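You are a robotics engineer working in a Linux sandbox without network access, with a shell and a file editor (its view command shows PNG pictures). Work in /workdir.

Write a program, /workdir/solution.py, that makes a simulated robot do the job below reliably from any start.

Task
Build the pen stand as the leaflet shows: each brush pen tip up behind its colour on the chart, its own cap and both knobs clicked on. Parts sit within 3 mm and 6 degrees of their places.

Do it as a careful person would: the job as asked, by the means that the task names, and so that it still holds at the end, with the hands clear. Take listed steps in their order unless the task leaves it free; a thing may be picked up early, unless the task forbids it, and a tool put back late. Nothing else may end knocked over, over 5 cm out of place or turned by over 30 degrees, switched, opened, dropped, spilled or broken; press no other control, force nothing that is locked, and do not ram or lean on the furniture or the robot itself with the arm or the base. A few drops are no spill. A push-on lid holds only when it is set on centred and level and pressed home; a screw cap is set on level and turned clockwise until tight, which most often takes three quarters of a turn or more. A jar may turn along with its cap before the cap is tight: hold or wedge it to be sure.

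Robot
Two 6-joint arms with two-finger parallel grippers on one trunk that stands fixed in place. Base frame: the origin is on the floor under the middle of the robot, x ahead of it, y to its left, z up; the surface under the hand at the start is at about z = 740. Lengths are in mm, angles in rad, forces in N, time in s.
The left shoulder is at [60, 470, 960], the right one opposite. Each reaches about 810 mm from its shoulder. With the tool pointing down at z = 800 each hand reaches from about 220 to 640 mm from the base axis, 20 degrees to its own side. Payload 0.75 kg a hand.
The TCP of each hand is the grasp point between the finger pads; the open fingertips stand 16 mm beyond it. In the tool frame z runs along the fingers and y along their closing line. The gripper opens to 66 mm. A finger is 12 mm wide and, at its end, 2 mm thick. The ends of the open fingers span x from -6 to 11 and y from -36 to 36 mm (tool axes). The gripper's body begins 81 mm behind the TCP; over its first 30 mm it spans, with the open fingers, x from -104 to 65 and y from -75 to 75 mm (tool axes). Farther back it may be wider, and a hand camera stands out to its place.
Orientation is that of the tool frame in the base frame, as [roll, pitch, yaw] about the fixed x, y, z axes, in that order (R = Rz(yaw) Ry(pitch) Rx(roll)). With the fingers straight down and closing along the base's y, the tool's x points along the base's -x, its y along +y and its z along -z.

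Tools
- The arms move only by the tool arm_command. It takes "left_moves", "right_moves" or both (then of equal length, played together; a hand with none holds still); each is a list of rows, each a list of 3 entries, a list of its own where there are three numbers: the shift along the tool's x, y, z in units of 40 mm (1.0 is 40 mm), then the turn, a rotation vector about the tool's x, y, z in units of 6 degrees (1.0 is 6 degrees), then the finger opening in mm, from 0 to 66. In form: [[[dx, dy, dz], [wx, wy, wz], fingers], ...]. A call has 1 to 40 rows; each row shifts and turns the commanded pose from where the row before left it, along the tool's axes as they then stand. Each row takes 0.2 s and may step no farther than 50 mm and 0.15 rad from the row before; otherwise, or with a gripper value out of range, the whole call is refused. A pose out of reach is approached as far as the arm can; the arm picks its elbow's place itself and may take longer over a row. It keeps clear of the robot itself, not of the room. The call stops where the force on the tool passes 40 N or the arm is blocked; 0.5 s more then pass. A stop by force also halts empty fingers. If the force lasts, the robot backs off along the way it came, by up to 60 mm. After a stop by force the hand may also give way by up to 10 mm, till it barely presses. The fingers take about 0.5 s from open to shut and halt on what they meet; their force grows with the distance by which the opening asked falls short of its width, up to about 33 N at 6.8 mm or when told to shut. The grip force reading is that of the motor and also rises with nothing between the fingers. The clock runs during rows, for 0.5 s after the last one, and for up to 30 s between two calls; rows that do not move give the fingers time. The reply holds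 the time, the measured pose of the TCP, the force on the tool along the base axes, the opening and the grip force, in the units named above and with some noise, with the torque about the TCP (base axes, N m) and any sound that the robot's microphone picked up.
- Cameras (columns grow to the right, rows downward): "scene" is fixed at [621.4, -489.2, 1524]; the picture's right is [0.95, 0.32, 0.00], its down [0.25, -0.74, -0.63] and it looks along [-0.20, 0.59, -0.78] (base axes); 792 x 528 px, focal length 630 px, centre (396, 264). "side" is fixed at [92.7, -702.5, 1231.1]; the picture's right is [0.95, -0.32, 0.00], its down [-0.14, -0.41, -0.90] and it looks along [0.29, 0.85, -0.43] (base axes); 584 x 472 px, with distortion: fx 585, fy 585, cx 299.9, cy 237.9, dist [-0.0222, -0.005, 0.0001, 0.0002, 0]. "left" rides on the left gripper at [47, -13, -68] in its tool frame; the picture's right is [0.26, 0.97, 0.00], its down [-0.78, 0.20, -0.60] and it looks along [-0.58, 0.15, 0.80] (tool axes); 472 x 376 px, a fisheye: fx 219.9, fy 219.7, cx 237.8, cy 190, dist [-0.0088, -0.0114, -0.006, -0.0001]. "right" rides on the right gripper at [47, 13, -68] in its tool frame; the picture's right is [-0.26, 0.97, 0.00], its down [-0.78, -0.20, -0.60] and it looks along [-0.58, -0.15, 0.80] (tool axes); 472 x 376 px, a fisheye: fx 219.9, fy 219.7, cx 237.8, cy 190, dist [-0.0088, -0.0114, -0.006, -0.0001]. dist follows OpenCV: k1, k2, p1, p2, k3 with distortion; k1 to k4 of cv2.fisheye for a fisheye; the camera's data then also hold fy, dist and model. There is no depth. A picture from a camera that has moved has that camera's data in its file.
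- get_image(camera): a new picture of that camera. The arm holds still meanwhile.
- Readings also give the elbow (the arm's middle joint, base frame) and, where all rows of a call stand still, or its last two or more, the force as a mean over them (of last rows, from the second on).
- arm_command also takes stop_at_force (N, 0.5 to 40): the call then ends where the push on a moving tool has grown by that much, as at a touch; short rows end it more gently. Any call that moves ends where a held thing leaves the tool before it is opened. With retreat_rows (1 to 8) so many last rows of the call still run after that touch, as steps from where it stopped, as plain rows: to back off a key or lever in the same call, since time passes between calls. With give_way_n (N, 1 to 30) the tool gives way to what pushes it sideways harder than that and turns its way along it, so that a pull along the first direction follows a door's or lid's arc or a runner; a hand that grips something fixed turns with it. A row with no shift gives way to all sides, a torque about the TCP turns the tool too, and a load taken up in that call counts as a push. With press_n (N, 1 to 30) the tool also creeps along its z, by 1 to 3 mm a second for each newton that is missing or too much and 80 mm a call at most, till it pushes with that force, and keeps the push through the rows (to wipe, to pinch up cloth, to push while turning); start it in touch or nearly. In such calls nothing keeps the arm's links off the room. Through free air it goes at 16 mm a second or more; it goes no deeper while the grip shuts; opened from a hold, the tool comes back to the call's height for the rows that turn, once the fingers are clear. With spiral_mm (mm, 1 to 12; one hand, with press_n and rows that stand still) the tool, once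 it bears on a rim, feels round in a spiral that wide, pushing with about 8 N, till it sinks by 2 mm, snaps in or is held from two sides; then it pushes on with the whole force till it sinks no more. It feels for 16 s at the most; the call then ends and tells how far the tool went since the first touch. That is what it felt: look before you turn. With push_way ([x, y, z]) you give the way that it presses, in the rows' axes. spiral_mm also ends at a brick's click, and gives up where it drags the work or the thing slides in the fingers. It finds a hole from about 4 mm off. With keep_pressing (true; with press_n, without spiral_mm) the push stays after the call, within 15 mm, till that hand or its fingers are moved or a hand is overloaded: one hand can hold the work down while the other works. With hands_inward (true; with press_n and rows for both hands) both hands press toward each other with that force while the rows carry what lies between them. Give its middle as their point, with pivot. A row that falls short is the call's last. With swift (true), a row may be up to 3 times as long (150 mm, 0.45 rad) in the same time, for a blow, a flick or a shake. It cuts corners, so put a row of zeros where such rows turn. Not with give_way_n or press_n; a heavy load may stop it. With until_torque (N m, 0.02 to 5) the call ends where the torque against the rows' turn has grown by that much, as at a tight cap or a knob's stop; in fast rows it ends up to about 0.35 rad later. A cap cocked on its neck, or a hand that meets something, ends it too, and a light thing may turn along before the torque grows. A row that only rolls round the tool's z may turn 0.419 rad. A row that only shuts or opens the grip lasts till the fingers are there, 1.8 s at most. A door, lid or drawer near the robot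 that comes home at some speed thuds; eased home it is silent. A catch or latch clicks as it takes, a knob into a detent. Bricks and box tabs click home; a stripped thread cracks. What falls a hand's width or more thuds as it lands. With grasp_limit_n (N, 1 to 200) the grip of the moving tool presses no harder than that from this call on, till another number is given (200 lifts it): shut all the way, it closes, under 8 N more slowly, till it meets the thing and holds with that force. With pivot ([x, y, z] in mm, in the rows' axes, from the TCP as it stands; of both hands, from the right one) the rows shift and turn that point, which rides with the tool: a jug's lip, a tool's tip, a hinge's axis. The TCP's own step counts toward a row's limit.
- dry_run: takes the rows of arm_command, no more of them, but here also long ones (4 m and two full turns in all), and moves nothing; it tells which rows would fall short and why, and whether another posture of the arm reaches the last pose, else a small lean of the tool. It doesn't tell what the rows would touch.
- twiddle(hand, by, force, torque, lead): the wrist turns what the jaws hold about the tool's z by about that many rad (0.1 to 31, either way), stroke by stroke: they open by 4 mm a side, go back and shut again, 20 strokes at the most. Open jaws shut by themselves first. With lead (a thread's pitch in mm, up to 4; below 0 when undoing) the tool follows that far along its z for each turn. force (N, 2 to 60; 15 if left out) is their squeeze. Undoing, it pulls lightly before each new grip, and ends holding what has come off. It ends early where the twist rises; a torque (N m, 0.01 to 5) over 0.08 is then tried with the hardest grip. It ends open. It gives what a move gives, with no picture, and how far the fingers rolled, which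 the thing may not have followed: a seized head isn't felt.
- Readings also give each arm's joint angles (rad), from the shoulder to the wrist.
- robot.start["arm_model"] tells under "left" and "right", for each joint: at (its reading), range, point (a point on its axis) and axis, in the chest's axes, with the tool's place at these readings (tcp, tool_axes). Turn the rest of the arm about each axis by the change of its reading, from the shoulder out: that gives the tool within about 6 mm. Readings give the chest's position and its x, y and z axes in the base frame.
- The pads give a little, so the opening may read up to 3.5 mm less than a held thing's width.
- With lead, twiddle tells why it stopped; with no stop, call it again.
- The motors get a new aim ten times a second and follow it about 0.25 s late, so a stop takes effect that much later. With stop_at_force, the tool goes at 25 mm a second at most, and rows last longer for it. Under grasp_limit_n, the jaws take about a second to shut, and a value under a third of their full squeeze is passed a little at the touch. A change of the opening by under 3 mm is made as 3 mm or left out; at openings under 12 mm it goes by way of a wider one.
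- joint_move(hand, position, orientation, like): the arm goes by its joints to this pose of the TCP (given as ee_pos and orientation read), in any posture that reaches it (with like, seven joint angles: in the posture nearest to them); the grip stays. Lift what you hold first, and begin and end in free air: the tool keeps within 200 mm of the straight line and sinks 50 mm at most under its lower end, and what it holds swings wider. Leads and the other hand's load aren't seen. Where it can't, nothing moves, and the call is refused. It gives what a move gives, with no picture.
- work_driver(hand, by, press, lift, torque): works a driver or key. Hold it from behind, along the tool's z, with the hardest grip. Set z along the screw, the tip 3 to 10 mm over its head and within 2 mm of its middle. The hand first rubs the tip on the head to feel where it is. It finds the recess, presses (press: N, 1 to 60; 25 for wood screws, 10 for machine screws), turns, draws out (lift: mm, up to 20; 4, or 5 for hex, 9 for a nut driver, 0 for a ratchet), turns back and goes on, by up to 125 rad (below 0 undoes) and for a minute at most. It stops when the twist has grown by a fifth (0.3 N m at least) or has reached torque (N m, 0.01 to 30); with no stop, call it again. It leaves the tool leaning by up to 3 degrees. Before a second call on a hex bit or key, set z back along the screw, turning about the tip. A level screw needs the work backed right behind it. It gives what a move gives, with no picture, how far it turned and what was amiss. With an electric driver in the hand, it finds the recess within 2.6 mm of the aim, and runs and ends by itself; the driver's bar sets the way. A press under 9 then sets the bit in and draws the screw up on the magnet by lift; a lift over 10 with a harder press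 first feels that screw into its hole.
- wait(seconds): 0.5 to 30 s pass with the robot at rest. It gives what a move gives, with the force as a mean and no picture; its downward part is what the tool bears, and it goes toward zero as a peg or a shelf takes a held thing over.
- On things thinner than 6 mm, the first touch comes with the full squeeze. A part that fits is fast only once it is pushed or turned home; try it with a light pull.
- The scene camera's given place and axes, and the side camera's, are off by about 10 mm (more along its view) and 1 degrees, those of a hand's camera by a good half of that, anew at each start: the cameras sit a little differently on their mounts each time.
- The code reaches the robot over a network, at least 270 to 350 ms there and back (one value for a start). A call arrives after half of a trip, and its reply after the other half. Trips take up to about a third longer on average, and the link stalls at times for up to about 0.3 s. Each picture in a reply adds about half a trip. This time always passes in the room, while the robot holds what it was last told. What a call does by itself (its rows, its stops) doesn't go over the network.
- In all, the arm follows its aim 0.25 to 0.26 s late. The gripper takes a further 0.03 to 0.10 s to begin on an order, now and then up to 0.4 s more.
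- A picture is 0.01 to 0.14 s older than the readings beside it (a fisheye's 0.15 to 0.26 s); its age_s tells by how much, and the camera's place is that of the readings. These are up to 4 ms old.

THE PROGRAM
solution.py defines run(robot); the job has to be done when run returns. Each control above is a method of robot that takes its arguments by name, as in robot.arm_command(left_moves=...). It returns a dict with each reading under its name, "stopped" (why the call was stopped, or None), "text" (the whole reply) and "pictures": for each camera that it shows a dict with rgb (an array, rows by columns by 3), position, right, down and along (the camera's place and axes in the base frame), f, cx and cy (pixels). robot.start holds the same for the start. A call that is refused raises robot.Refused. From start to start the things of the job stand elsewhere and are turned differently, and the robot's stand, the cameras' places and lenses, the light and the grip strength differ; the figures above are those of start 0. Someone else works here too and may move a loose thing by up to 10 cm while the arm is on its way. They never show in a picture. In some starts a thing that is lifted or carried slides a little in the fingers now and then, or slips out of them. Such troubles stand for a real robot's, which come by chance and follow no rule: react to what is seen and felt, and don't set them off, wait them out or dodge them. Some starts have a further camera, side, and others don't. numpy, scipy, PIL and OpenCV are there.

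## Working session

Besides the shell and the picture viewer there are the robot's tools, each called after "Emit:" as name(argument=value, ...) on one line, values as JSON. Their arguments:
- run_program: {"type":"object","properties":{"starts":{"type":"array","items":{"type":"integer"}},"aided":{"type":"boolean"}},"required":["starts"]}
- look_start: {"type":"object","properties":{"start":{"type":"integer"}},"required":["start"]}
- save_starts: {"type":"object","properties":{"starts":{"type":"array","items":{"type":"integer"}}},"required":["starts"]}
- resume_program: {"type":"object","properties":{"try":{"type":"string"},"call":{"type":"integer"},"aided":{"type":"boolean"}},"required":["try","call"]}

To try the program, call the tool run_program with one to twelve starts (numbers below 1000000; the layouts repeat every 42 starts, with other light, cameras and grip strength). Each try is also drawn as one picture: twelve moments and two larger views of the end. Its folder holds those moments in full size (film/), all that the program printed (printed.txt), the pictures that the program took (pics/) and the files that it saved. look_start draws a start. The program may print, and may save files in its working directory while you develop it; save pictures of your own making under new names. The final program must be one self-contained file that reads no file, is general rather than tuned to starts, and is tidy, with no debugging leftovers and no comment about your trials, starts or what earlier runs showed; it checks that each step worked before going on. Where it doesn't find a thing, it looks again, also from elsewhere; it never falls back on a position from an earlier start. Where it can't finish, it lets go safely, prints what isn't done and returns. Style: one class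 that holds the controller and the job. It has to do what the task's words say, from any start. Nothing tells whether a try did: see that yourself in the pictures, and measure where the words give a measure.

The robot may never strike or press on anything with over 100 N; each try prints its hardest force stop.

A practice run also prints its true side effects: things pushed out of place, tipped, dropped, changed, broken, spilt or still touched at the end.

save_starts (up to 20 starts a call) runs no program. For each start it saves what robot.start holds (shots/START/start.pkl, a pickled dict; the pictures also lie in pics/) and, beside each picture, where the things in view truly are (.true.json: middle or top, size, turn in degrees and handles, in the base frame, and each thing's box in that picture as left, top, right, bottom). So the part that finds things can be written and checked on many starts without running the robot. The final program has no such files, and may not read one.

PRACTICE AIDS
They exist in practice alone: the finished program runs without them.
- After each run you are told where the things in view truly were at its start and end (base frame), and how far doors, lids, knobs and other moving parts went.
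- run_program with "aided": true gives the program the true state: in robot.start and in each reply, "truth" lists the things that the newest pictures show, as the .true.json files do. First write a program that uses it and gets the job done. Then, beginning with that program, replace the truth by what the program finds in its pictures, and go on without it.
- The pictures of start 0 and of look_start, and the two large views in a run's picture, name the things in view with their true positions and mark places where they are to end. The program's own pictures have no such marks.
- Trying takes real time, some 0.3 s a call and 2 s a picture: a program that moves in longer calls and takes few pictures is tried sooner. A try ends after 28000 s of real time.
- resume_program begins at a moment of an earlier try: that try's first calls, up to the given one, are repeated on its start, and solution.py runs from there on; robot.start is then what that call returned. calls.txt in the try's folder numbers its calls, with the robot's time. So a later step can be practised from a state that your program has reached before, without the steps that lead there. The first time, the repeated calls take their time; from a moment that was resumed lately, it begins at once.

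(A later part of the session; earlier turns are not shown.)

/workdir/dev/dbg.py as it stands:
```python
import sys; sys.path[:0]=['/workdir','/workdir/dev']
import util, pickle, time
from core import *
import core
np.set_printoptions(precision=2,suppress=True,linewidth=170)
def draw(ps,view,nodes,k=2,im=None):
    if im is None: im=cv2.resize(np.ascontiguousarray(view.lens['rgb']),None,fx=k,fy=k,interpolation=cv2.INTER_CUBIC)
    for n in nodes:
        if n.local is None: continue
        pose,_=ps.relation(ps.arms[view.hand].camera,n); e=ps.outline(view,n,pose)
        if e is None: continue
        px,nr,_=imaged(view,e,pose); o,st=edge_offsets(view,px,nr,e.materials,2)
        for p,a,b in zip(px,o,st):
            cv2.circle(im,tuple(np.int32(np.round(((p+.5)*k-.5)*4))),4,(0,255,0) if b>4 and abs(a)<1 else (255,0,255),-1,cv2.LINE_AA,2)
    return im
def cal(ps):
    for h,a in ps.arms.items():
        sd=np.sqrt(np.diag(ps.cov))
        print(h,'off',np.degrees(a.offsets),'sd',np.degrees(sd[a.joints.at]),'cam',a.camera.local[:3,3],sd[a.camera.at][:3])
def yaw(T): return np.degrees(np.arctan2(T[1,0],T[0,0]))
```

```bash
cd /workdir; cat src/f_find.py; cat src/g_plan.py
```

```text
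    # ------------------------------------------------------------ finding things

    def overview(self, hand, x, y, reach=270):
        """A picture from high above a place on the table."""
        point = np.array([x, y, TABLE])
        heading = np.degrees(np.arctan2(*(point - shoulder(hand))[1::-1])) / 2
        for lean in range(0, 60, 8):
            q = inverse(hand, self.gaze(hand, point, heading, lean, 0, reach), REACH - 25)
            if q is not None:
                self.travel(hand, q)
                return self.take_view(hand)
        raise Trouble(f"the {hand} hand cannot look there")

    def evidence(self, views, material, height):
        """Over a grid on the table: how much the views show a material at this height."""
        total, count = np.zeros((2, *GRID.shape[:2]), np.float32)
        for view in views:
            if ("grid", height) not in view.maps:
                pixels = project(view, np.float32(apply(inv(view.pose), GRID + (0, 0, height))))
                view.maps["grid", height] = pixels, sample(view.free, pixels)
            pixels, free = view.maps["grid", height]
            total += sample(likeness(view, material), pixels) * free
            count += free
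        return total / (count + 0.3)

    def candidates(self, shape, views, near):
        """Resting poses in which a shape agrees with the colours in the views, best first."""
        levels, found = {}, []
        unlikely = (norm(GRID[..., :2] - near, axis=2) / 1500) ** 2
        for rest in shape.rests:
            upright = shape.round and rest[2, 2] > 0.9
            yaws = [0] if upright else radians(np.arange(0, 360, 10 if shape.round else 3))
            scores = np.zeros((len(yaws), *GRID.shape[:2]), np.float32)
            for score, yaw in zip(scores, yaws):
                for material, weight, points in shape.spots:
                    for x, y, z in apply(turn("z", yaw) @ rest, points):
                        level = material, TABLE + 6 * max(round(z / 6), 0)
                        if level not in levels:
                            levels[level] = np.pad(self.evidence(views, *level), 60)
                        i, j = 60 + round(x / CELL), 60 + round(y / CELL)
                        score += (weight / len(points)
                                  * levels[level][i:i + len(score), j:j + score.shape[1]])
            best = scores.max(0)
            peaks = np.argwhere((best == cv2.dilate(best, np.ones((7, 7)))) & (best > 0.08))
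            best = best + 0.1 * (rest is shape.rests[0]) - unlikely
            found += [(best[i, j], shift(*GRID[i, j, :2], TABLE)
                       @ turn("z", yaws[scores[:, i, j].argmax()]) @ rest) for i, j in peaks]
        return sorted(found, key=lambda pair: -pair[0])

    def rematch(self, view, node, enough=0.55):
        """Fits a node to an earlier picture."""
        self.adopt(view.reading)
        share = self.match(view, node, enough)
        view.pose = self.pose(self.arms[view.hand].camera)
        return share

    def survey(self):
        """Pictures of the whole table."""
        views = []
        for hand in sorted(HANDS, key=lambda hand: abs(self.pose(self.arms[hand].tool)[1, 3])):
            self.rest(OTHER[hand])
            for x, y in ((620, 100), (470, 70), (310, 90), (310, 320), (470, 330), (620, 330)):
                views.append(self.overview(hand, x, -SIDE[hand] * y))
        return views

    def fit_fingers(self, hand, views):
        """Places a camera by its own fingers, in the mean of its pictures, where glare fades."""
        view = self.new_view(hand, self.lenses[hand], self.reading)
        view.rgb = np.mean([view.rgb] + [v.rgb for v in views if v.hand == hand], 0)
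        for enough in (0.95, 0.9, 0.85, 0.8, 0.7):
            if (self.match(view, self.arms[hand].tool, enough) or 0) >= enough:
                return

    def find_foot(self, views):
        """Looks for the foot picture by picture, as these do not agree before calibration."""
        results = []
        for view in views:
            self.prepare(view)
            before = self.belief()
            for (_, pose), flip in product(self.candidates(FOOT, [view], (480, 40))[:2], (0, 1)):
                guess = pose @ turn("z", flip * np.pi) @ shift(y=-2 * ROW_Y * flip)
                self.assume(self.foot, None, guess, spread((14, 14, 0.5), (0.2, 0.2, 3)))
                share = self.match(view, self.foot, 0.85) or 0
                pose, _ = self.relation(self.arms[view.hand].camera, self.foot)
                edges = self.outline(view, self.foot, pose)
                if share >= 0.85 and edges and len(edges.points) > 200:
                    results.append((share, self.belief()))
                self.believe(before)
            if results and max(share for share, _ in results) > 0.97:
                break
        if results:
            self.believe(max(results, key=lambda result: result[0])[1])
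        self.adopt(self.reading)
        return bool(results)

    def calibrate(self):
        """Surveys the table, and learns the robot's errors from its fingers and from the foot."""
        views = self.survey()
        for hand in HANDS:
            self.fit_fingers(hand, views)
        unknown = self.cov.copy()
        if not self.find_foot(views[7:8] + views[1:2] + views):
            for hand, x, y in product(HANDS, (400, 540), (-100, 30, 160)):
                self.rest(OTHER[hand])
                if self.find_foot([self.overview(hand, x, y, 240)]):
                    break
            else:
                raise Trouble("the foot is not to be seen")
        for view in sorted(views, key=lambda view: norm((view.pose - self.foot.local)[:3, 3])):
            self.rematch(view, self.foot, 0.95)
        self.adopt(self.reading)
        close = []
        for hand in (views[-1].hand, views[0].hand):
            at = self.arms[hand].joints.at
            self.rest(OTHER[hand])
            for reach in (240, 200, 170, 170):
                q = self.vantage(hand, self.pose(self.foot)[:3, 3], [self.foot],
                                 lambda: np.linalg.slogdet(self.cov[at, at])[1],
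                                 (reach, reach + 60), rolls=(-70, 0, 70))
                if q is not None:
                    self.travel(hand, q)
                    close.append(self.take_view(hand))
                    self.match(close[-1], self.foot, 0.8)
        # A second pass, starting near the answer, is free of the first one's rough guesses.
        self.cov = unknown
        self.loosen(self.foot, spread((20, 20, 0.5), (0.2, 0.2, 4)))
        for view in close + views:
            self.rematch(view, self.foot, 0.8)
        for view in views:
            self.prepare(view)
        self.adopt(self.reading)
        return views

    def verify(self, part, pose, views):
        """Fits a part that rests near a pose to the nearest pictures. Gives how well they agree."""
        self.assume(part, None, pose, resting_error(part.shape, pose, 3, 4))
        middle, shares = apply(pose, part.shape.solid.cloud.mean(0)), []
        for view in sorted(views, key=lambda view: norm(view.pose[:3, 3] - middle)):
            share = self.rematch(view, part, 0.6)
            shares += [] if share is None else [share]
            if len(shares) == (4 if max(shares, default=0) > 0.55 else 2):
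                break
        return sum(sorted(shares)[-3:]) / (min(len(shares), 3) + 0.2)

    def find(self, part, views, near):
        """Searches pictures for a part that lies or stands somewhere, likely near a place.

        Gives whether it is there.
        """
        part.parent = part.local = None
        others, before, results = gather(self.solids()), self.belief(), []

        def free(pose):
            return distance(apply(pose, [part.shape.solid.cloud.mean(0)]), others)[0] > 2

        for score, pose in self.candidates(part.shape, views, near)[:50]:
            if len(results) == 20 or any(0.95 + score / 2 < result[0] for result in results):
                break
            if free(pose):
                agreement = self.verify(part, pose, views) * free(part.local)
                results.append((agreement + score / 2, agreement, score, self.belief()))
                self.believe(before)
        self.results = results
        results = [result for result in results if result[1] > 0.7]
        if results:
            self.believe(max(results, key=lambda result: result[0])[-1])
        self.adopt(self.reading)
        return bool(results)

    # ------------------------------------------------------------ planning

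    def station(self, shape, pose, entry=0.0, tilts=(0,), spins=None):
        """A place for a part, with the turns from there that serve as well."""
        angles = range(0, 360, 15 if shape.round else 180 if shape is DECK else 360)
        spins = spins or [turn("z", radians(angle)) for angle in angles]
        return Record(pose=pose, on_foot=inv(self.pose(self.foot)) @ pose, entry=entry, holds={},
                      turns=list(product(spins, tilts)))

    @staticmethod
    def holds(station, hand, grip):
        """The ways for a hand to have a grip on a part at a station, the handiest first."""
        if (hand, grip) not in station.holds:
            found = station.holds[hand, grip] = []
            for spin, tilt in station.turns:
                tool = station.pose @ spin @ grip.pose
                if tilt:
                    pivot = frame(station.pose[:3, :3], apply(tool, (0, 0, 10)))
                    tool = pivot @ turn("x", radians(tilt)) @ inv(pivot) @ tool
                handy = tool[2, 2] < 0.1 + grip.slack / 10 and spin[2, 0] * grip.pose[0, 3] <= 0
                q = inverse(hand, tool, REACH + grip.slack) if handy else None
                if q is not None:
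                    span = norm(apply(tool, (0, 0, -WRIST_TO_TCP)) - shoulder(hand))
                    cost = (np.exp((span - REACH) / 15) + np.exp((0.4 - q[4]) / 0.15)
                            + np.exp((q[4] - 2.1) / 0.1) + 0.1 * (q[3] ** 2 + q[5] ** 2)
                            + (1 + tool[2, 2]) + tilt ** 2 / 40)
                    found.append(Record(hand=hand, grip=grip, station=station, spin=spin,
                                        tool=tool, q=q, cost=cost, gape=None,
                                        on_part=inv(station.pose) @ tool))
            found.sort(key=lambda hold: hold.cost)
        return station.holds[hand, grip]

    @staticmethod
    def backed_off(tool, way):
        """The tool's pose on its way from a hold: back along its fingers and upward."""
        return shift(*way * unit((0, 0, 0.6) - tool[:3, 2])) @ tool

    def check_room(self, hold, scene):
        """Chooses how wide the fingers open for a hold, and adds what tightness costs."""
        grip, entry = hold.grip, hold.station.entry
        tools = [hold.tool, self.backed_off(hold.tool, 15), self.backed_off(hold.tool, 55),
                 shift(z=entry / 2 + 8) @ hold.tool, shift(z=entry + 25) @ hold.tool]
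        hold.gape, cost = 0, np.inf
        postures = [inverse(hold.hand, tool, REACH + 4 + grip.slack) for tool in tools]
        if all(q is not None and abs(q - hold.q).max() < 1.2 for q in postures):
            body = gather([(gripper(grip.width + 8, fingers=False), np.eye(4))])
            room = min(clearance(body, tool, scene) for tool in tools)
            for gape in (16, 10, 6) if room > 4 - grip.slack else ():
                fingers = gather([(gripper(grip.width + gape, False), np.eye(4))])
                gap = min(clearance(fingers, tool, scene) for tool in tools)
                price = 6 / gape + np.exp((8 - room) / 4) + 1.5 * np.exp(-gap / 1.2)
                if gap > -1 - grip.slack and price < cost:
                    hold.gape, cost = gape, price
        hold.cost += cost

    def best_hold(self, station, hand, grip, scene, limit):
        best = None
        for hold in self.holds(station, hand, grip):
            if hold.gape is None and hold.cost < limit:
                self.check_room(hold, scene)
            if hold.cost < limit:
                best, limit = hold, hold.cost
        return best

    def best_leg(self, stations, options, scene):
        """The hand and grip that best serve at all these stations: their cost, and the holds."""
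        bounds = [(grip.cost + sum(min((hold.cost for hold in self.holds(station, hand, grip)),
                                       default=np.inf) for station in stations), hand, grip)
                  for hand, grip in options]
        best, limit = [], 40.0
        for bound, hand, grip in sorted(bounds, key=lambda entry: entry[0]):
            holds, cost = [], grip.cost
            for station in stations if bound < limit else ():
                hold = self.best_hold(station, hand, grip, scene, limit - cost)
                if not hold:
                    break
                holds, cost = holds + [hold], cost + hold.cost
            if len(holds) == len(stations):
                best, limit = holds, cost
        return (limit if best else np.inf), best

    def stopovers(self, part, scene):
        """Places between the arms where a part can wait for another grip."""
        shape, foot = part.shape, self.pose(self.foot)
        if shape is PILLAR:
            return [self.station(shape, foot @ shift(x, ROW_Y, -PEG_LENGTH), PEG_LENGTH)
                    for x in PEN_X[1::2]]
        if not shape.round:
            return []
        spots = np.array(list(product(foot[0, 3] + np.arange(-220, -50, 12),
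                                      foot[1, 3] + np.arange(-270, 100, 12), [TABLE + 4])))
        rests = [turn("z", yaw) @ shift(-68, 0, 7) @ LYING for yaw in radians((-50, 0, 50))]
        stations = []
        for rest in rests if part in self.pens else [np.eye(4)]:
            body = apply(rest, shape.solid.cloud)[::9] * (1, 1, 0)
            room = np.min([np.minimum(distance(spots + at, scene), 30) for at in body], 0)
            room[spots[:, 0] + body[:, 0].min() < foot[0, 3] - 235] = 0
            worth = room - 0.1 * np.hypot(spots[:, 0] - 200, 1.5 * spots[:, 1])
            for _ in range(2 if part in self.pens else 3):
                if (room > 12).any():
                    spot = spots[np.argmax(np.where(room > 12, worth, -np.inf))]
                    stations.append(self.station(shape, shift(*spot[:2], TABLE) @ rest))
                    room[norm(spots - spot, axis=1) < 60] = 0
        return stations

    def obstacles(self, part):
        tools = [arm.tool for arm in self.arms.values()]
        return gather(self.solids(but=[part, *tools]) + self.furniture)

    def plan(self, part, goal):
        """The next hold on a part's way to a goal: to take it or, if it is held, to put it."""
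        scene, anyhow = self.obstacles(part), list(product(HANDS, part.shape.grips))
        hand = self.holder(part)
        if hand:
            width = self.arms[hand].grip.width
            start, options = [], [(hand, Record(pose=inv(part.local), width=width, cost=0, slack=3))]
        else:
            tilts = (0, -4, 4, -8, 8, -13, 13, -18, 18) if part is self.chart else (0,)
            start, options = [self.station(part.shape, self.pose(part), 12, tilts)], anyhow
        least, best = self.best_leg(start + [goal], options, scene)
        for stop in self.stopovers(part, scene) if least > 14 else ():
            cost, holds = self.best_leg(start + [stop], options, scene)
            if cost + 4 < least:
                cost += 4 + min(self.best_leg([stop, goal], anyhow, scene)[0], 50)
                if cost < least:
                    least, best = cost, holds
        if not best:
            raise Trouble(f"no grip takes the {part.name} to its place")
        return best[0]
```

```bash
cd /workdir; cat src/h_work.py; cat src/i_job.py; cat src/z_run.py; cat dev/exp.py; cat dev/ed.py; cat dev/n.sh
```

```text
    # ------------------------------------------------------------ taking and putting

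    def look(self, hand, *nodes):
        """Learns from a new picture. Gives for each node if it is there, or None if unseen."""
        view = self.take_view(hand)
        shares = [self.match(view, node) for node in nodes]
        return [None if share is None else bool(share >= 0.55) for share in shares]

    def holder(self, part):
        return next((hand for hand, arm in self.arms.items() if arm.holds is part), None)

    def travel_to(self, hand, tool):
        q = inverse(hand, tool, REACH + 8)
        if q is None:
            raise Trouble(f"the {hand} arm does not reach there")
        self.rest(OTHER[hand])
        self.travel(hand, q)

    def take(self, part, hold):
        hand, arm, width = hold.hand, self.arms[hold.hand], hold.grip.width

        def tool(way):
            return self.backed_off(self.pose(part) @ hold.on_part, way)

        arm.opening = min(width + 30, OPEN)
        self.travel_to(hand, tool(55))
        self.loosen(part, resting_error(part.shape, self.pose(part), 1, 0.7, 0.2))
        seen = self.look(hand, part)
        arm.opening = width + hold.gape
        if seen != [False]:
            self.glide(hand, tool(22), 12)
            seen += self.look(hand, part)
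        if False in seen or True not in seen:
            raise Lost(part)
        off = self.steer(hand, arm.tool, tool(0), spread((1.8, 1.5, 1.5), 2))
        if (abs(off) > spread((4, 3, 4), 4)).any():
            raise Trouble(f"the {hand} hand does not get to the {part.name}")
        self.set_fingers(hand, 0)
        held = inv(self.pose(arm.tool)) @ self.pose(part) @ hold.spin
        off = between(inv(hold.grip.pose), held) * (1, 0, 1, 0, 1, 0)
        self.assume(part, arm.tool, inv(hold.grip.pose) @ motion(off), np.zeros(6))
        arm.holds, arm.grip = part, hold.grip
        self.check_grip(hand)
        self.allow_slip(hand, 0.7, 1.0, sideways=0.3)
        self.rise(hand, hold.station.entry + 8)
        self.track(hand)

    def check_grip(self, hand):
        arm = self.arms[hand]
        if not max(arm.grip.width - 4.5, 1.5) < arm.width < arm.grip.width + 3:
            raise Lost(arm.holds)

    def allow_slip(self, hand, mm, degrees, sideways=0.05):
        """Admits that a held part may have slid or pivoted between the finger pads."""
        part = self.arms[hand].holds
        carry = adjoint(inv(part.local) @ shift(2.5, 0, 8))
        # A stubby part has no lever to pivot by.
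        degrees *= min(np.ptp(part.shape.solid.cloud, axis=0).max() / 70, 1) ** 2
        error = spread((mm, sideways, mm), (2 * sideways, degrees, 2 * sideways))
        carry[5] *= not part.shape.round
        self.cov[part.at, part.at] += carry @ np.diag(error ** 2) @ carry.T

    def track(self, hand, *landmarks, eye=None):
        """Measures anew how a part sits in a hand and, by the landmarks, where the foot is."""
        part = self.arms[hand].holds
        self.check_grip(hand)
        view = self.take_view(eye or hand)
        shares = [self.match(view, node, 0.65) for node in landmarks]
        if shares and shares[0] is not None and max(share or 0 for share in shares) < 0.45:
            raise Lost(self.foot)
        before, fits = self.belief(), []
        for mm, degrees, unlikely in ((0.15, 0.25, 0), (2, 0.5, 0.05), (2, 4, 0.12), (7, 12, 0.2)):
            self.allow_slip(hand, mm, degrees)
            share = self.match(view, part, 0.6) or 0
            if share >= 0.6:
                fits.append((share - unlikely, self.belief()))
            self.believe(before)
            if share > 0.88:
                break
        if fits:
            self.believe(max(fits, key=lambda fit: fit[0])[1])
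        elif eye is None:
            self.allow_slip(hand, 1, 2)
        self.note('track', view, part, landmarks, [round(float(f[0]), 2) for f in fits])

    def doubt(self, part):
        """How unsure it is, in mm, where the end of a held part is over the foot."""
        _, rows = self.relation(self.foot, part)
        lever = 0 if part.shape.round else 100
        weights = np.square([1, 1, 0.5, 25, 25 + lever / 3, lever])
        return np.sqrt(np.diag(rows @ self.cov @ rows.T) @ weights)

    def landmarks(self):
        return [node for node in (self.foot, self.deck) if self.foot in (node, node.parent)]

    def watch(self, part, hold):
        """Has the other hand's camera measure a held part over its place."""
        other = OTHER[hold.hand]
        self.arms[other].opening = OPEN
        point = apply(hold.station.pose, (0, 0, hold.station.entry + 15))
        q = self.vantage(other, point, [part, *self.landmarks()], lambda: 3 * self.doubt(part),
                         (150, 200, 270, 350), keep_off=[(self.moving_solid(hold.hand), hold.tool)])
        if q is not None and self.route(other, q):
            self.travel(other, q)
            self.track(hold.hand, *self.landmarks(), eye=other)

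    def seat_of(self, hold, height=0.0):
        """The pose of a held part at a height over its station."""
        return shift(z=height) @ self.pose(self.foot) @ hold.station.on_foot @ hold.spin

    def height(self, part, hold):
        """How far the held part still has to go down, where it is gripped."""
        return (self.pose(self.arms[hold.hand].tool) - self.seat_of(hold) @ inv(part.local))[2, 3]

    def sink(self, part, hold, rims, floor=-6.0):
        """Lowers a held part till it bears on something, by short steps where it may touch."""
        height = self.height(part, hold)
        while height > floor + 1:
            ahead = max([rim for rim in rims if rim < height + 3], default=0)
            goal = max(min(height - 4, ahead + 3), floor)
            self.glide(hold.hand, self.seat_of(hold, goal) @ inv(part.local), 6, learn=False)
            self.note('down', part, self.seat_of(hold))
            last, height = height, self.height(part, hold)
            if last - height < 0.35 * min(last - goal, 4):
                break
        return height

    def put(self, part, hold):
        """Sets a held part into a station and lets go of it."""
        hand, entry = hold.hand, hold.station.entry
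        self.loosen(self.foot, spread((0.4, 0.4, 0), (0, 0, 0.1)))
        self.travel_to(hand, self.seat_of(hold, entry + 25) @ inv(part.local))
        self.track(hand, *self.landmarks())
        if abs(between(hold.grip.pose, inv(part.local)) / spread(4, 6)).max() > 1:
            raise Trouble(f"the {part.name} slid in the fingers")
        self.glide(hand, self.seat_of(hold, entry + 10) @ inv(part.local))
        self.track(hand, *self.landmarks())
        if entry:
            self.insert(part, hold)
            self.release(hand, hold.gape)
        else:
            self.sink(part, hold, ())
            self.release(hand, hold.gape)
            rest = self.seat_of(hold)
            rest[:2, 3] = part.local[:2, 3]
            self.assume(part, None, rest, resting_error(part.shape, rest, 2, 3))

    def insert(self, part, hold):
        """Leads a held part into or onto its seat, feeling round each rim that it meets."""
        hand, shape, height = hold.hand, part.shape, hold.station.entry
        floor, home = 0 if part is self.chart else -6, shape.snap + 3
        tolerance = spread((0.8, 0.8, 2), (0.9, 0.9, 3 if shape.round else 0.35))
        self.clicked = False
        for attempt in range(4):
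            if attempt:
                self.allow_slip(hand, 0.7, 2)
                self.glide(hand, shift(z=7) @ self.pose(self.arms[hand].tool), learn=False)
                self.track(hand, *self.landmarks())
                height = min(rim for rim in (*shape.rims, hold.station.entry)
                             if rim > min(height - 5, hold.station.entry - 1))
            if self.doubt(part) > (0.7 if attempt else 1.3):
                self.watch(part, hold)
            self.steer(hand, part, self.seat_of(hold, height + 4), tolerance)
            self.note('above', part, self.seat_of(hold, height + 4))
            height = self.sink(part, hold, shape.rims, floor)
            if height > home:
                self.feel_in(hand)
                self.note('felt', part, self.seat_of(hold))
                sank, height = height - self.height(part, hold), self.height(part, hold)
                if sank > 2:
                    height = self.sink(part, hold, shape.rims, floor)
            if height < home:
                break
        else:
            raise Trouble(f"the {part.name} does not go in")
        if part is self.chart:
            to_the_end = shift(-np.sign(hold.spin[2, 0]) * 6.5)
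            self.glide(hand, self.seat_of(hold) @ to_the_end @ inv(part.local), 3, learn=False)
            self.note('down', part, self.seat_of(hold))
        for force in (12, 20, 28) if shape.snap else ():
            if not self.clicked:
                self.push(hand, force)
                self.note('down', part, self.seat_of(hold))
        self.relax(hand)

    def feel_in(self, hand):
        """Searches round a rim under light pressure till the held part sinks in."""
        arm = self.arms[hand]
        down = -self.pose(arm.tool)[2, :3]
        arm.adrift = not self.order(hand, [arm.aim] * 2, press_n=4, spiral_mm=3,
                                    push_way=down.tolist())
        self.loosen(self.foot, spread((0.6, 0.6, 0), (0, 0, 0.2)))
        self.allow_slip(hand, 0.7, 1.5)
        self.track(hand, *self.landmarks())

    def release(self, hand, gape, unevenness=3.0):
        """Eases the grip so that the part settles, opens the fingers and backs off."""
        arm = self.arms[hand]
        part, pose = arm.holds, self.pose(arm.holds)
        self.set_fingers(hand, 0, 2)
        self.set_fingers(hand, arm.grip.width + gape)
        arm.holds = None
        self.assume(part, None, pose, resting_error(part.shape, pose, 2, 3, unevenness))
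        self.loosen(self.foot, spread((1, 1, 0), (0, 0, 0.3)))
        self.glide(hand, self.backed_off(self.pose(arm.tool), 55), learn=False)

    def nudge(self, part):
        """Presses on top of a part with shut fingertips, harder each time, till it clicks."""
        station = self.station(part.shape, self.pose(part))
        _, holds = self.best_leg([station], product(HANDS, part.shape.nudges), self.obstacles(part))
        if not holds:
            raise Trouble(f"no finger reaches the top of the {part.name}")
        hand, arm = holds[0].hand, self.arms[holds[0].hand]

        def tool(height):
            return shift(z=height) @ self.pose(part) @ holds[0].on_part

        arm.opening = 0.0
        self.travel_to(hand, tool(22))
        self.look(hand, *self.landmarks(), part)
        self.steer(hand, arm.tool, tool(5), spread(1.3, 3))
        self.glide(hand, tool(-2), 4, learn=False)
        for force in (14, 22, 30):
            if not self.clicked:
                self.push(hand, force)
                self.note('push', force, self.clicked, between(tool(0), self.pose(arm.tool))[:3])
        self.rise(hand, 30)
        self.loosen(self.foot, spread((1, 1, 0), (0, 0, 0.3)))
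        return hand

    # ------------------------------------------------------------ the job

    def furnish(self):
        """Marks the racks, the leaflet's easel and the ground beside the kit as taken."""
        found = [part for part in self.parts if part.local is not None]
        self.furniture = [(part.shape.rack, part.local) for part in found
                          if part.shape.rack and part.local[2, 3] > TABLE + 2.5
                          and (part not in self.pens or part.local[2, 3] > TABLE + 13)]
        x, y = self.foot.local[:2, 3]
        cloud = np.vstack([apply(part.local, part.shape.solid.cloud) for part in found])
        right, left = cloud[:, 1].min() - 35, cloud[:, 1].max() + 35
        beside = cloud[(cloud[:, 0] > x + 140) & (cloud[:, 1] < y - 150), 1]
        edge = beside.max(initial=y - 330) + 20
        easel = (oblong(x + 160, x + 400, edge, y + 280, 0), oblong(x + 315, x + 400, edge, y + 280, 270))
        zones = solid(easel, block(x - 260, x + 400, left, 900, 0, 35),
                      block(x - 30, x + 400, left + 40, 900, 0, 115),
                      block(x - 260, x + 400, -900, right, 0, 40),
                      block(x + 40, x + 400, -900, right, 0, 60), pitch=20)
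        self.furniture.append((zones, shift(z=TABLE)))
        knobs = [knob.local[:3, 3] for knob in self.knobs if knob in found and knob.local[2, 3] > TABLE + 10]
        if len(knobs) == 2:
            dx, dy, _ = (knobs[0] - knobs[1]) * np.sign(knobs[0][1] - knobs[1][1])
            self.furniture.append((KNOB_RACK, shift(*np.mean(knobs, 0)) @ turn("z", -np.arctan2(dx, dy))))
        caps = np.array([cap.local[:2, 3] for cap in self.caps
                         if cap in found and cap.local[2, 2] > 0.9 and cap.local[2, 3] > TABLE + 5])
        if len(caps) > 1:
            caps = caps[np.argsort(caps[:, 1])]
            way, span = unit(caps[-1] - caps[0]), round(norm(caps[-1] - caps[0]) / 40)
            for k in range(span - 6, 7):
                self.furniture.append((PEG, shift(*caps[0] + 40 * k * way, TABLE)
                                       @ turn("z", -np.arctan2(*way))))

    def look_around(self, x, y):
        """Close pictures of a place on the table, from the nearer hand."""
        hand = min(HANDS, key=lambda hand: (bool(self.arms[hand].holds), y * SIDE[hand]))
        self.arms[hand].opening = OPEN
        self.rest(OTHER[hand])
        views = [self.overview(hand, x + dx, y + dy, 215) for dx, dy in ((-30, -45), (30, 0), (-30, 45))]
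        for view in views:
            self.prepare(view)
        self.adopt(self.reading)
        return views

    def locate(self, part, places):
        """Finds a part: around some likely places first, then all over the table."""
        for x, y in places:
            if self.find(part, self.look_around(x, y)):
                return
        views = self.survey()
        for view in views:
            self.prepare(view)
        if not self.find(part, views):
            raise Trouble(f"the {part.name} is not to be seen")

    def locate_foot(self):
        """Finds the foot again after it was moved, by guesses ever farther from where it was."""
        last, fits = self.foot.local, []
        offsets = sorted(product(range(-120, 121, 24), repeat=2), key=norm)
        for view in self.look_around(*last[:2, 3]):
            self.adopt(view.reading)
            before = self.belief()
            for x, y in offsets:
                self.assume(self.foot, None, last @ shift(x, y), spread((12, 12, 0.3), (0.1, 0.1, 6)))
                share = self.match(view, self.foot, 0.8) or 0
                if share >= 0.8:
                    fits.append((share + (self.match(view, self.foot, 0.8) or 0), self.belief()))
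                self.believe(before)
                if fits and fits[-1][0] > 1.92:
                    break
            if fits:
                self.believe(max(fits, key=lambda fit: fit[0])[1])
                break
        self.adopt(self.reading)
        if not fits:
            raise Trouble("the foot is not to be seen")

    def explore(self):
        views = self.calibrate()
        parts = [self.deck, self.chart, *self.pens, *self.pillars, *self.knobs, *self.caps]
        missing = [part for part in parts if not self.find(part, views)]
        self.note('missing', [p.name for p in missing])
        for part in missing:
            self.locate(part, [pose[:2, 3] for _, pose in self.candidates(part.shape, views, 3)])
        self.furnish()

    def recover(self, trouble):
        """Gets the hands clear after a step went wrong, and finds again what was lost."""
        lost = trouble.part if isinstance(trouble, Lost) else None
        last = self.pose(lost) if lost else None
        for hand, arm in self.arms.items():
            if arm.holds and arm.holds is lost:
                self.set_fingers(hand, arm.grip.width + 10)
                arm.holds = None
            tool = self.pose(arm.tool)
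            if clearance(self.moving_solid(hand), tool, self.surroundings(hand)) < 15:
                self.rise(hand, arm.holds.shape.entry + 20 if arm.holds else 40)
        if lost is self.foot:
            self.locate_foot()
        elif lost:
            lost.parent = lost.local = None
            self.locate(lost, [last[:2, 3]])

    def seated(self, part, place, hand):
        """Checks by sight that a part sits at its place on the foot."""
        self.assume(part, self.foot, place, spread((0.6, 0.6, 2.5), (0.8, 0.8, 0 if part.shape.round else 0.2)))
        seen = self.look(hand, *self.landmarks()[:1], part)[-1]
        off = between(place, part.local)
        self.note('seated', part.name, seen, off[:3], np.degrees(off[3:]), self.clicked)
        return seen

    def install(self, part, place):
        """Takes a part to its place on the foot, over stopovers and mishaps."""
        for _ in range(10):
            try:
                goal = self.station(part.shape, self.pose(self.foot) @ place, part.shape.entry,
                                    spins=CHART_ENTRIES if part is self.chart else None)
                hold = self.plan(part, goal)
                self.note('plan', part, hold, hold.station is goal)
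                if not self.holder(part):
                    self.take(part, hold)
                    continue
                self.put(part, hold)
                if hold.station is not goal:
                    continue
                place = place if part is self.chart else place @ hold.spin
                if self.seated(part, place, hold.hand) is False:
                    raise Lost(part)
                if part.shape.snap and not self.clicked:
                    self.seated(part, place, self.nudge(part))
                return
            except Trouble as trouble:
                self.note('TROUBLE', trouble)
                self.recover(trouble)
        raise Trouble(f"the {part.name} is not in its place")

    def steps(self):
        """The parts and their places on the foot, in the order of the leaflet."""
        ends = sorted(PILLAR_X, key=lambda x: x * self.foot.local[1, 0])
        pillars, knobs = (sorted(pair, key=lambda part: part.local[1, 3])
                          for pair in (self.pillars, self.knobs))
        return ([(pillar, shift(x, ROW_Y, -PEG_LENGTH)) for pillar, x in zip(pillars, ends)][::-1]
                + [(self.deck, shift(0, ROW_Y, DECK_Z))]
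                + [(knob, shift(x, ROW_Y, DECK_Z + DECK_THICKNESS)) for knob, x in zip(knobs, ends)][::-1]
                + [(self.chart, shift(0, SLOT_Y, -HOLE_DEPTH))]
                + [(pen, shift(x, ROW_Y, -HOLE_DEPTH)) for pen, x in zip(self.pens, PEN_X)]
                + [(cap, shift(x, ROW_Y, CAP_Z)) for cap, x in zip(self.caps, PEN_X)])

    def build(self):
        self.explore()
        for part, place in self.steps():
            self.install(part, place)
        for hand in HANDS:
            self.rest(hand)
def run(robot):
    PenStand(robot).build()
import sys; sys.path[:0]=['/workdir/dev']
from tap import *
import os
def err(ps,node,goal):
    T=ps.pose(node); e=between(goal,T); return np.r_[T[:3,3]-goal[:3,3],np.degrees(goal[:3,:3]@e[3:])]
def f(x):
    if isinstance(x,np.ndarray): return '['+' '.join(f'{v:.1f}' for v in x.ravel())+']'
    if isinstance(x,float): return f'{x:.2f}'
    return str(x)
class Dev(PenStand):
    base=0
    def n(s): return s.robot.n+s.base
    def log(s,*a): open('notes.txt','a').write(f'[{s.n()}] '+' '.join(map(f,a))+'\n')
    def note(s,tag,*a):
        if tag=='track':
            view,part,marks,fits=a; s.picture(view,[*marks,part]); h=s.holder(part); e=between(inv(s.arms[h].grip.pose),part.local)
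            return s.log(' track',view.hand[0],*[f'{r or 0:.2f}' for n,r in s.shown if n is not part],fits,np.r_[e[:3],np.degrees(e[3:])],'doubt',s.doubt(part),'w',s.arms[h].width,s.truth(part))
        if tag in('above','down','felt','in'):
            h=s.holder(a[0]); return s.log(' ',tag,err(s,*a),'F',s.force(h))
        if tag=='plan':
            part,hold,fin=a; g=hold.grip.pose
            return s.log('plan',part.name,'put' if s.holder(part) else 'take','GOAL' if fin else '',hold.hand,'grip',np.degrees(np.arccos(-g[2,2])),g[:3,3],'lean',np.degrees(np.arccos(-hold.tool[2,2])),'q',np.degrees(hold.q).round(),'gape',hold.gape,'cost',hold.cost)
        s.log(tag,*a)
        if tag=='TROUBLE': print(s.n(),a[0])
    def order(s,hand,*a,**k):
        r=super().order(hand,*a,**k)
        t=[l[:90] for l in s.reading['text'].splitlines() if not l.startswith(('left','right','chest','time','stops so'))]
        if t: s.log('   TEXT',t)
        return r
    def truth(s,part):
        T=s.robot.log[-1][2].get('truth') or []; c=apply(s.pose(part),(part.shape.solid.cloud.max(0)+part.shape.solid.cloud.min(0))/2)
        key=part.name.replace(' pen',' brush pen').replace(' cap',' brush pen cap')
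        T=[t for t in T if t['name'].endswith(key)]
        if not T: return ''
        t=min(T,key=lambda t:norm(c-t['centre'])); return f"true {[int(v) for v in t['centre']]} t{t.get('tilt')} est {f(c)}"
    def take_view(s,hand):
        s.shown=[]; s.last=super().take_view(hand); s.seen.append((s.n(),hand,s.flat(),{h:(a.width,a.holds and s.nodes.index(a.holds)) for h,a in s.arms.items()})); return s.last
    def flat(s):
        c,n,a=s.belief(); return c.astype('f4'),[(p if p is None or isinstance(p,str) else s.nodes.index(p),l) for p,l in n],a
    def unflat(s,b): s.believe((b[0].astype(float),[(s.nodes[p] if isinstance(p,int) else p,l) for p,l in b[1]],b[2]))
    def match(s,view,node,*a,**k):
        r=super().match(view,node,*a,**k); s.shown.append((node,r)); return r
    def picture(s,view,nodes):
        im=draw(s,view,nodes); cv2.putText(im,f'{s.n()} {view.hand} '+' '.join(f'{n.name} {x or 0:.2f}' for n,x in s.shown),(5,25),0,.8,(0,255,255),2)
        cv2.imwrite(f'look_{s.n():04d}.jpg',im[...,::-1])
    def look(s,hand,*nodes):
        r=super().look(hand,*nodes); s.picture(s.last,nodes); s.log(' look',hand[0],*[f'{n.name} {x and round(x,2)}' for n,x in s.shown],s.truth(nodes[-1])); return r
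    def force(s,h): return np.array(s.reading.get(h+'_mean force') or s.reading[h+'_ft_force'])
    def install(s,part,place):
        s.snaps[s.n()]=s.snapshot(part); t=s.reading['time']
        super().install(part,place); s.log('=== done',part.name,round(s.reading['time']))
    def snapshot(s,part):
        ix=lambda n:n if n is None or isinstance(n,str) else s.nodes.index(n)
        return dict(part=s.nodes.index(part),cov=s.cov.copy(),nodes=[(ix(n.parent),n.local) for n in s.nodes],furniture=s.furniture,
            arms={h:{k:np.copy(v) if isinstance(v,np.ndarray) else v for k,v in vars(a).items() if k in('q','width','opening','offsets','aim','more_play')} for h,a in s.arms.items()},
            lenses=s.lenses,steps=[(ix(p),T) for p,T in s.todo])
    def restore(s,S):
        s.cov=S['cov']; s.furniture=S['furniture']; s.lenses=S['lenses']
        for n,(p,l) in zip(s.nodes,S['nodes']): n.parent=s.nodes[p] if isinstance(p,int) else p; n.local=l
        for h,a in s.arms.items(): vars(a).update(S['arms'][h])
        s.todo=[(s.nodes[i],T) for i,T in S['steps']]
        return [p for p,_ in s.todo].index(s.nodes[S['part']])
    def steps(s):
        s.todo=super().steps(); return s.todo
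def main(robot,upto=99,resume=None,hook=None):
    tap=Tap(robot); t0=time.time()
    if resume:
        S=pickle.load(open(f'/workdir/runs/{resume[0]}/snaps.pkl','rb'))[resume[1]]; tap.start={**robot.start,'pictures':S['lenses']}
    ps=Dev(tap); ps.snaps={}; ps.seen=[]; ps.shown=[]
    try:
        if resume: ps.base=resume[1]; k=ps.restore(S)
        elif upto==99: ps.build(); k=99
        elif upto==0:
            V=ps.calibrate(); [ps.find(p,V) for p in [ps.deck,ps.chart,*ps.pens,*ps.pillars,*ps.knobs,*ps.caps]]; ps.furnish(); ps.steps(); k=0
        else: ps.explore(); ps.steps(); k=0
        if hook: hook(ps)
        for p,T in ps.todo[k:upto]: ps.install(p,T)
    except Exception: traceback.print_exc(file=sys.stdout,limit=-3)
    print('calls',tap.n,'real',round(time.time()-t0),'robot',round(tap.spent))
    pickle.dump(ps.snaps,open('snaps.pkl','wb')); tap.dump(base=ps.base,seen=ps.seen,belief=ps.flat())
import glob
def sub(a,b,f=None,n=1):
    fs=[x for x in sorted(glob.glob('/workdir/src/*.py')) if a in open(x).read()]
    assert len(fs)==1,(fs,a)
    s=open(fs[0]).read(); assert n!=1 or s.count(a)==1,(s.count(a),a); open(fs[0],'w').write(s.replace(a,b))
def method(name,text):
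    import re
    for x in sorted(glob.glob('/workdir/src/*.py')):
        s=open(x).read(); m=re.search(r'^    def '+name+r'\(.*?(?=^    (def |@|# ---)|\Z)',s,re.S|re.M)
        if m: open(x,'w').write(s[:m.start()]+(text.strip('\n')+'\n\n' if text else '')+s[m.end():]); return
    assert 0,name
#!/bin/bash
# n.sh RUN a b
awk -v a=$2 -v b=$3 '{n=substr($1,2)+0} n>=a && n<=b' /workdir/runs/$1/notes.txt | cut -c1-${4:-190}
```

View /workdir/start0/pics/000_scene.png

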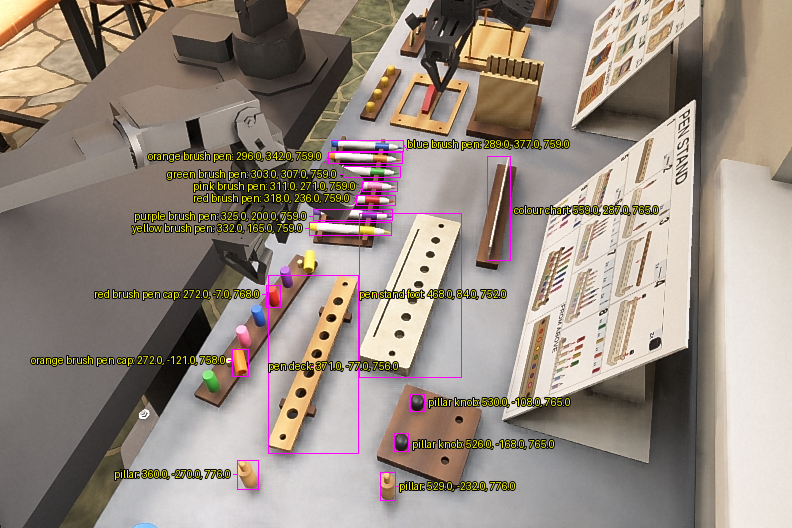

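```bash
cd /workdir; ls runs runs/023* | head -80; cat solution.py; ls dev; cat dev/tap.py; cat dev/ft.py; cat dev/findtest.py; cat dev/findruns
```

```text
runs:
004_start0
005_start0
005_start42
006_start0
007_start0
008_start0
008_start11
008_start3
008_start9
009_start14
009_start19
009_start24
009_start27
009_start3
009_start30
009_start5
009_start9
010_start0
010_start14
010_start27
011_start0
011_start14
012_start14
012_start27
013_start0
014_start0
014_start14
014_start27
015_start27
016_start27
017_start19
017_start27
017_start5
018_start19
018_start24
018_start27
018_start5
019_start14
019_start24
019_start27
019_start9
020_start27
021_start14
021_start24
021_start27
022_start14
022_start24
022_start27
022_start6
023_start15
023_start17
023_start28
023_start35
023_start39
023_start4

runs/023_start15:
cal2.pkl
calls.txt
film
film.png
log.pkl
pics
printed.txt
solution.py

runs/023_start17:
cal2.pkl
calls.txt
film
film.png
log.pkl
pics
printed.txt
solution.py

runs/023_start28:
cal2.pkl
calls.txt
import sys; sys.path[:0]=['/workdir/dev']
from exp import *
def run(robot):
    tap=Tap(robot); ps=Dev(tap); ps.snaps={}; ps.seen=[]; ps.shown=[]; marks=[]
    try:
        V=ps.calibrate()
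        miss=[p.name for p in [ps.deck,ps.chart,*ps.pens,*ps.pillars,*ps.knobs,*ps.caps] if not ps.find(p,V,ps.foot.local[:2,3])]
        ps.furnish(); print(miss)
        for k,c in enumerate(ps.caps):
            if c.local is None or c.local[2,2]>.5: continue
            m=apply(c.local,(0,0,18)); ax=c.local[:3,2]; hand='right' if m[1]<-60 else 'left'; ps.rest(OTHER[hand])
            hd=(np.degrees(np.arctan2(ax[1],ax[0])))%180-90
            for d in (-70,0,70):
                for lean in range(0,50,8):
                    q=inverse(hand,ps.gaze(hand,m+d*ax,hd,lean,0,150))
                    if q is not None:
                        ps.travel(hand,q); ps.take_view(hand); marks.append((ps.n(),k)); break
    except Exception: traceback.print_exc(file=sys.stdout,limit=-2)
    tap.dump(base=0,seen=ps.seen,belief=ps.flat(),marks=marks)
__pycache__
bias.py
calls.py
core.py
dbg.py
ed.py
exp.py
fdbg.py
findruns
findtest.py
fit1.py
fit2.py
fit3.py
fit4.py
foot.pkl
ft.py
handover.txt
ins.py
kin.py
looks.py
n.sh
off.py
plantest.py
plot.py
post.py
rep.py
src_022
stiff.py
tap.py
zoom.py
import sys; sys.path[:0]=['/workdir','/workdir/dev']
import pickle, time, traceback
from dbg import *
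class Tap:
    def __init__(s,robot): s.robot=robot; s.start=robot.start; s.Refused=robot.Refused; s.log=[]; s.n=0; s.spent=0
    def __getattr__(s,name):
        def call(**kw):
            t=time.time(); r=getattr(s.robot,name)(**kw); s.n+=1; s.spent+=time.time()-t
            c=dict(r)
            if c.get('pictures'): c['pictures']={k:{**p,'rgb':cv2.imencode('.png',p['rgb'])[1]} for k,p in c['pictures'].items()}
            s.log.append((name,kw,c)); return r
        return call
    def dump(s,**more): pickle.dump(dict(start=s.start,log=s.log,**more),open('log.pkl','wb'))
def load(run):
    D=pickle.load(open(f'/workdir/runs/{run}/log.pkl','rb')); return D
def unpack(r):
    r=dict(r)
    if r.get('pictures'): r['pictures']={k:{**p,'rgb':cv2.imdecode(p['rgb'],1)} for k,p in r['pictures'].items()}
    return r
class Replay:
    class Refused(Exception): pass
    def __init__(s,D): s.start=D['start']; s.log=D['log']; s.n=0
    def __getattr__(s,name):
        def call(**kw):
            if s.n>=len(s.log): raise EOFError
            n,k,r=s.log[s.n]; s.n+=1
            assert n==name,(s.n,n,name)
            return unpack(r)
        return call
import sys; sys.path[:0]=['/workdir/dev']
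from tap import *
import os
NAME={'pen stand foot':'foot','pen deck':'deck','colour chart':'chart','pillar knob':'knob','pillar':'pillar'}
def nm(n): return NAME.get(n) or n.split()[0]+(' cap' if n.endswith('cap') else ' pen')
def mid(p,T): c=p.shape.solid.cloud; return apply(T,(c.min(0)+c.max(0))/2)
def setup(run):
    D=load(run); ps=PenStand(Replay(D)); ps.note=lambda *a:0; fn=f'/workdir/runs/{run}/cal2.pkl'
    if not os.path.exists(fn):
        views=ps.calibrate(); c,n,a=ps.belief()
        pickle.dump(dict(b=(c,[(p if p is None or isinstance(p,str) else ps.nodes.index(p),l) for p,l in n],a),n=ps.robot.n,
            views=[(v.hand,cv2.imencode('.png',v.lens['rgb'])[1],{k:x for k,x in v.lens.items() if k!='rgb'},{k:x for k,x in v.reading.items() if k not in('pictures','truth')}) for v in views],reading={k:x for k,x in ps.reading.items() if k!='pictures'}),open(fn,'wb'))
    C=pickle.load(open(fn,'rb')); b=C['b']; ps.believe((b[0],[(ps.nodes[p] if isinstance(p,int) else p,l) for p,l in b[1]],b[2])); ps.reading=C['reading']; ps.robot.n=C['n']
    views=[ps.new_view(h,{**l,'rgb':cv2.imdecode(im,1)},r) for h,im,l,r in C['views']]
    for v in views: ps.prepare(v)
    ps.adopt(ps.reading); tr=D['start']['truth']; tr=tr['things'] if isinstance(tr,dict) else tr
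    return ps,views,tr
import sys; sys.path[:0]=['/workdir/dev']
from ft import *
from multiprocessing import Pool
def one(run):
    ps,views,tr=setup(run); g=mid(ps.foot,ps.foot.local)-tr[0]['centre']; t=time.time(); out=[]; found={}
    for p in [ps.deck,ps.chart,*ps.pens,*ps.pillars,*ps.knobs,*ps.caps]:
        ok=ps.find(p,views,ps.foot.local[:2,3]); k=ps.nodes.index(p); R=sorted(ps.results,key=lambda r:-r[0]); T=[np.array(x['centre']) for x in tr if nm(x['name'])==p.name]
        tag=p.name[:3]+p.name[-3:]*(' ' in p.name)
        if not ok: out.append(f'{tag} MISSING {R and R[0][1]:.2f}'); continue
        c=mid(p,p.local); e=min([norm(c-g-x) for x in T],default=0); found[tag]=p.local
        best=[r for r in R if r[1]>.7][0]
        riv=[r for r in R if norm(mid(p,r[3][1][k][1])-c)>5 and not (len(T)==2 and min(norm(mid(p,r[3][1][k][1])-g-x) for x in T)<5)]
        m=best[0]-riv[0][0] if riv else 9
        if e>4 or m<.15 or best[1]<.7: out.append(f"{tag} {best[1]:.2f}+{best[2]:.2f} m{m:.2f}"+(f"@{norm(mid(p,riv[0][3][1][k][1])-c):.0f}" if riv else '')+(f" ERR{e:.0f}" if e>4 else ''))
    caps=sorted([c for c in ps.caps if c.local is not None],key=lambda c:c.local[1,3]); C=np.array([mid(c,c.local) for c in caps])
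    row=' '.join(f"{c.name[0]}{'L' if c.local[2,2]<.5 else ''}{'' if abs(x[2]-g[2]-768)<3 else round(x[2]-g[2])}"+f" {norm((x-y)[:2]):.0f}" for c,x,y in zip(caps,C,np.roll(C,-1,0)))
    return f"{run[4:]} {time.time()-t:.0f}s [{row}] "+' | '.join(out)
if __name__=='__main__':
    with Pool(2) as P:
        for s in P.imap(one,sys.argv[1:]): print(s,flush=True)
008_start0 008_start11 009_start3 009_start30 018_start5 018_start19 019_start9 022_start14 022_start24 022_start27 022_start6 023_start4 023_start15 023_start17 023_start28 023_start35 023_start39
```

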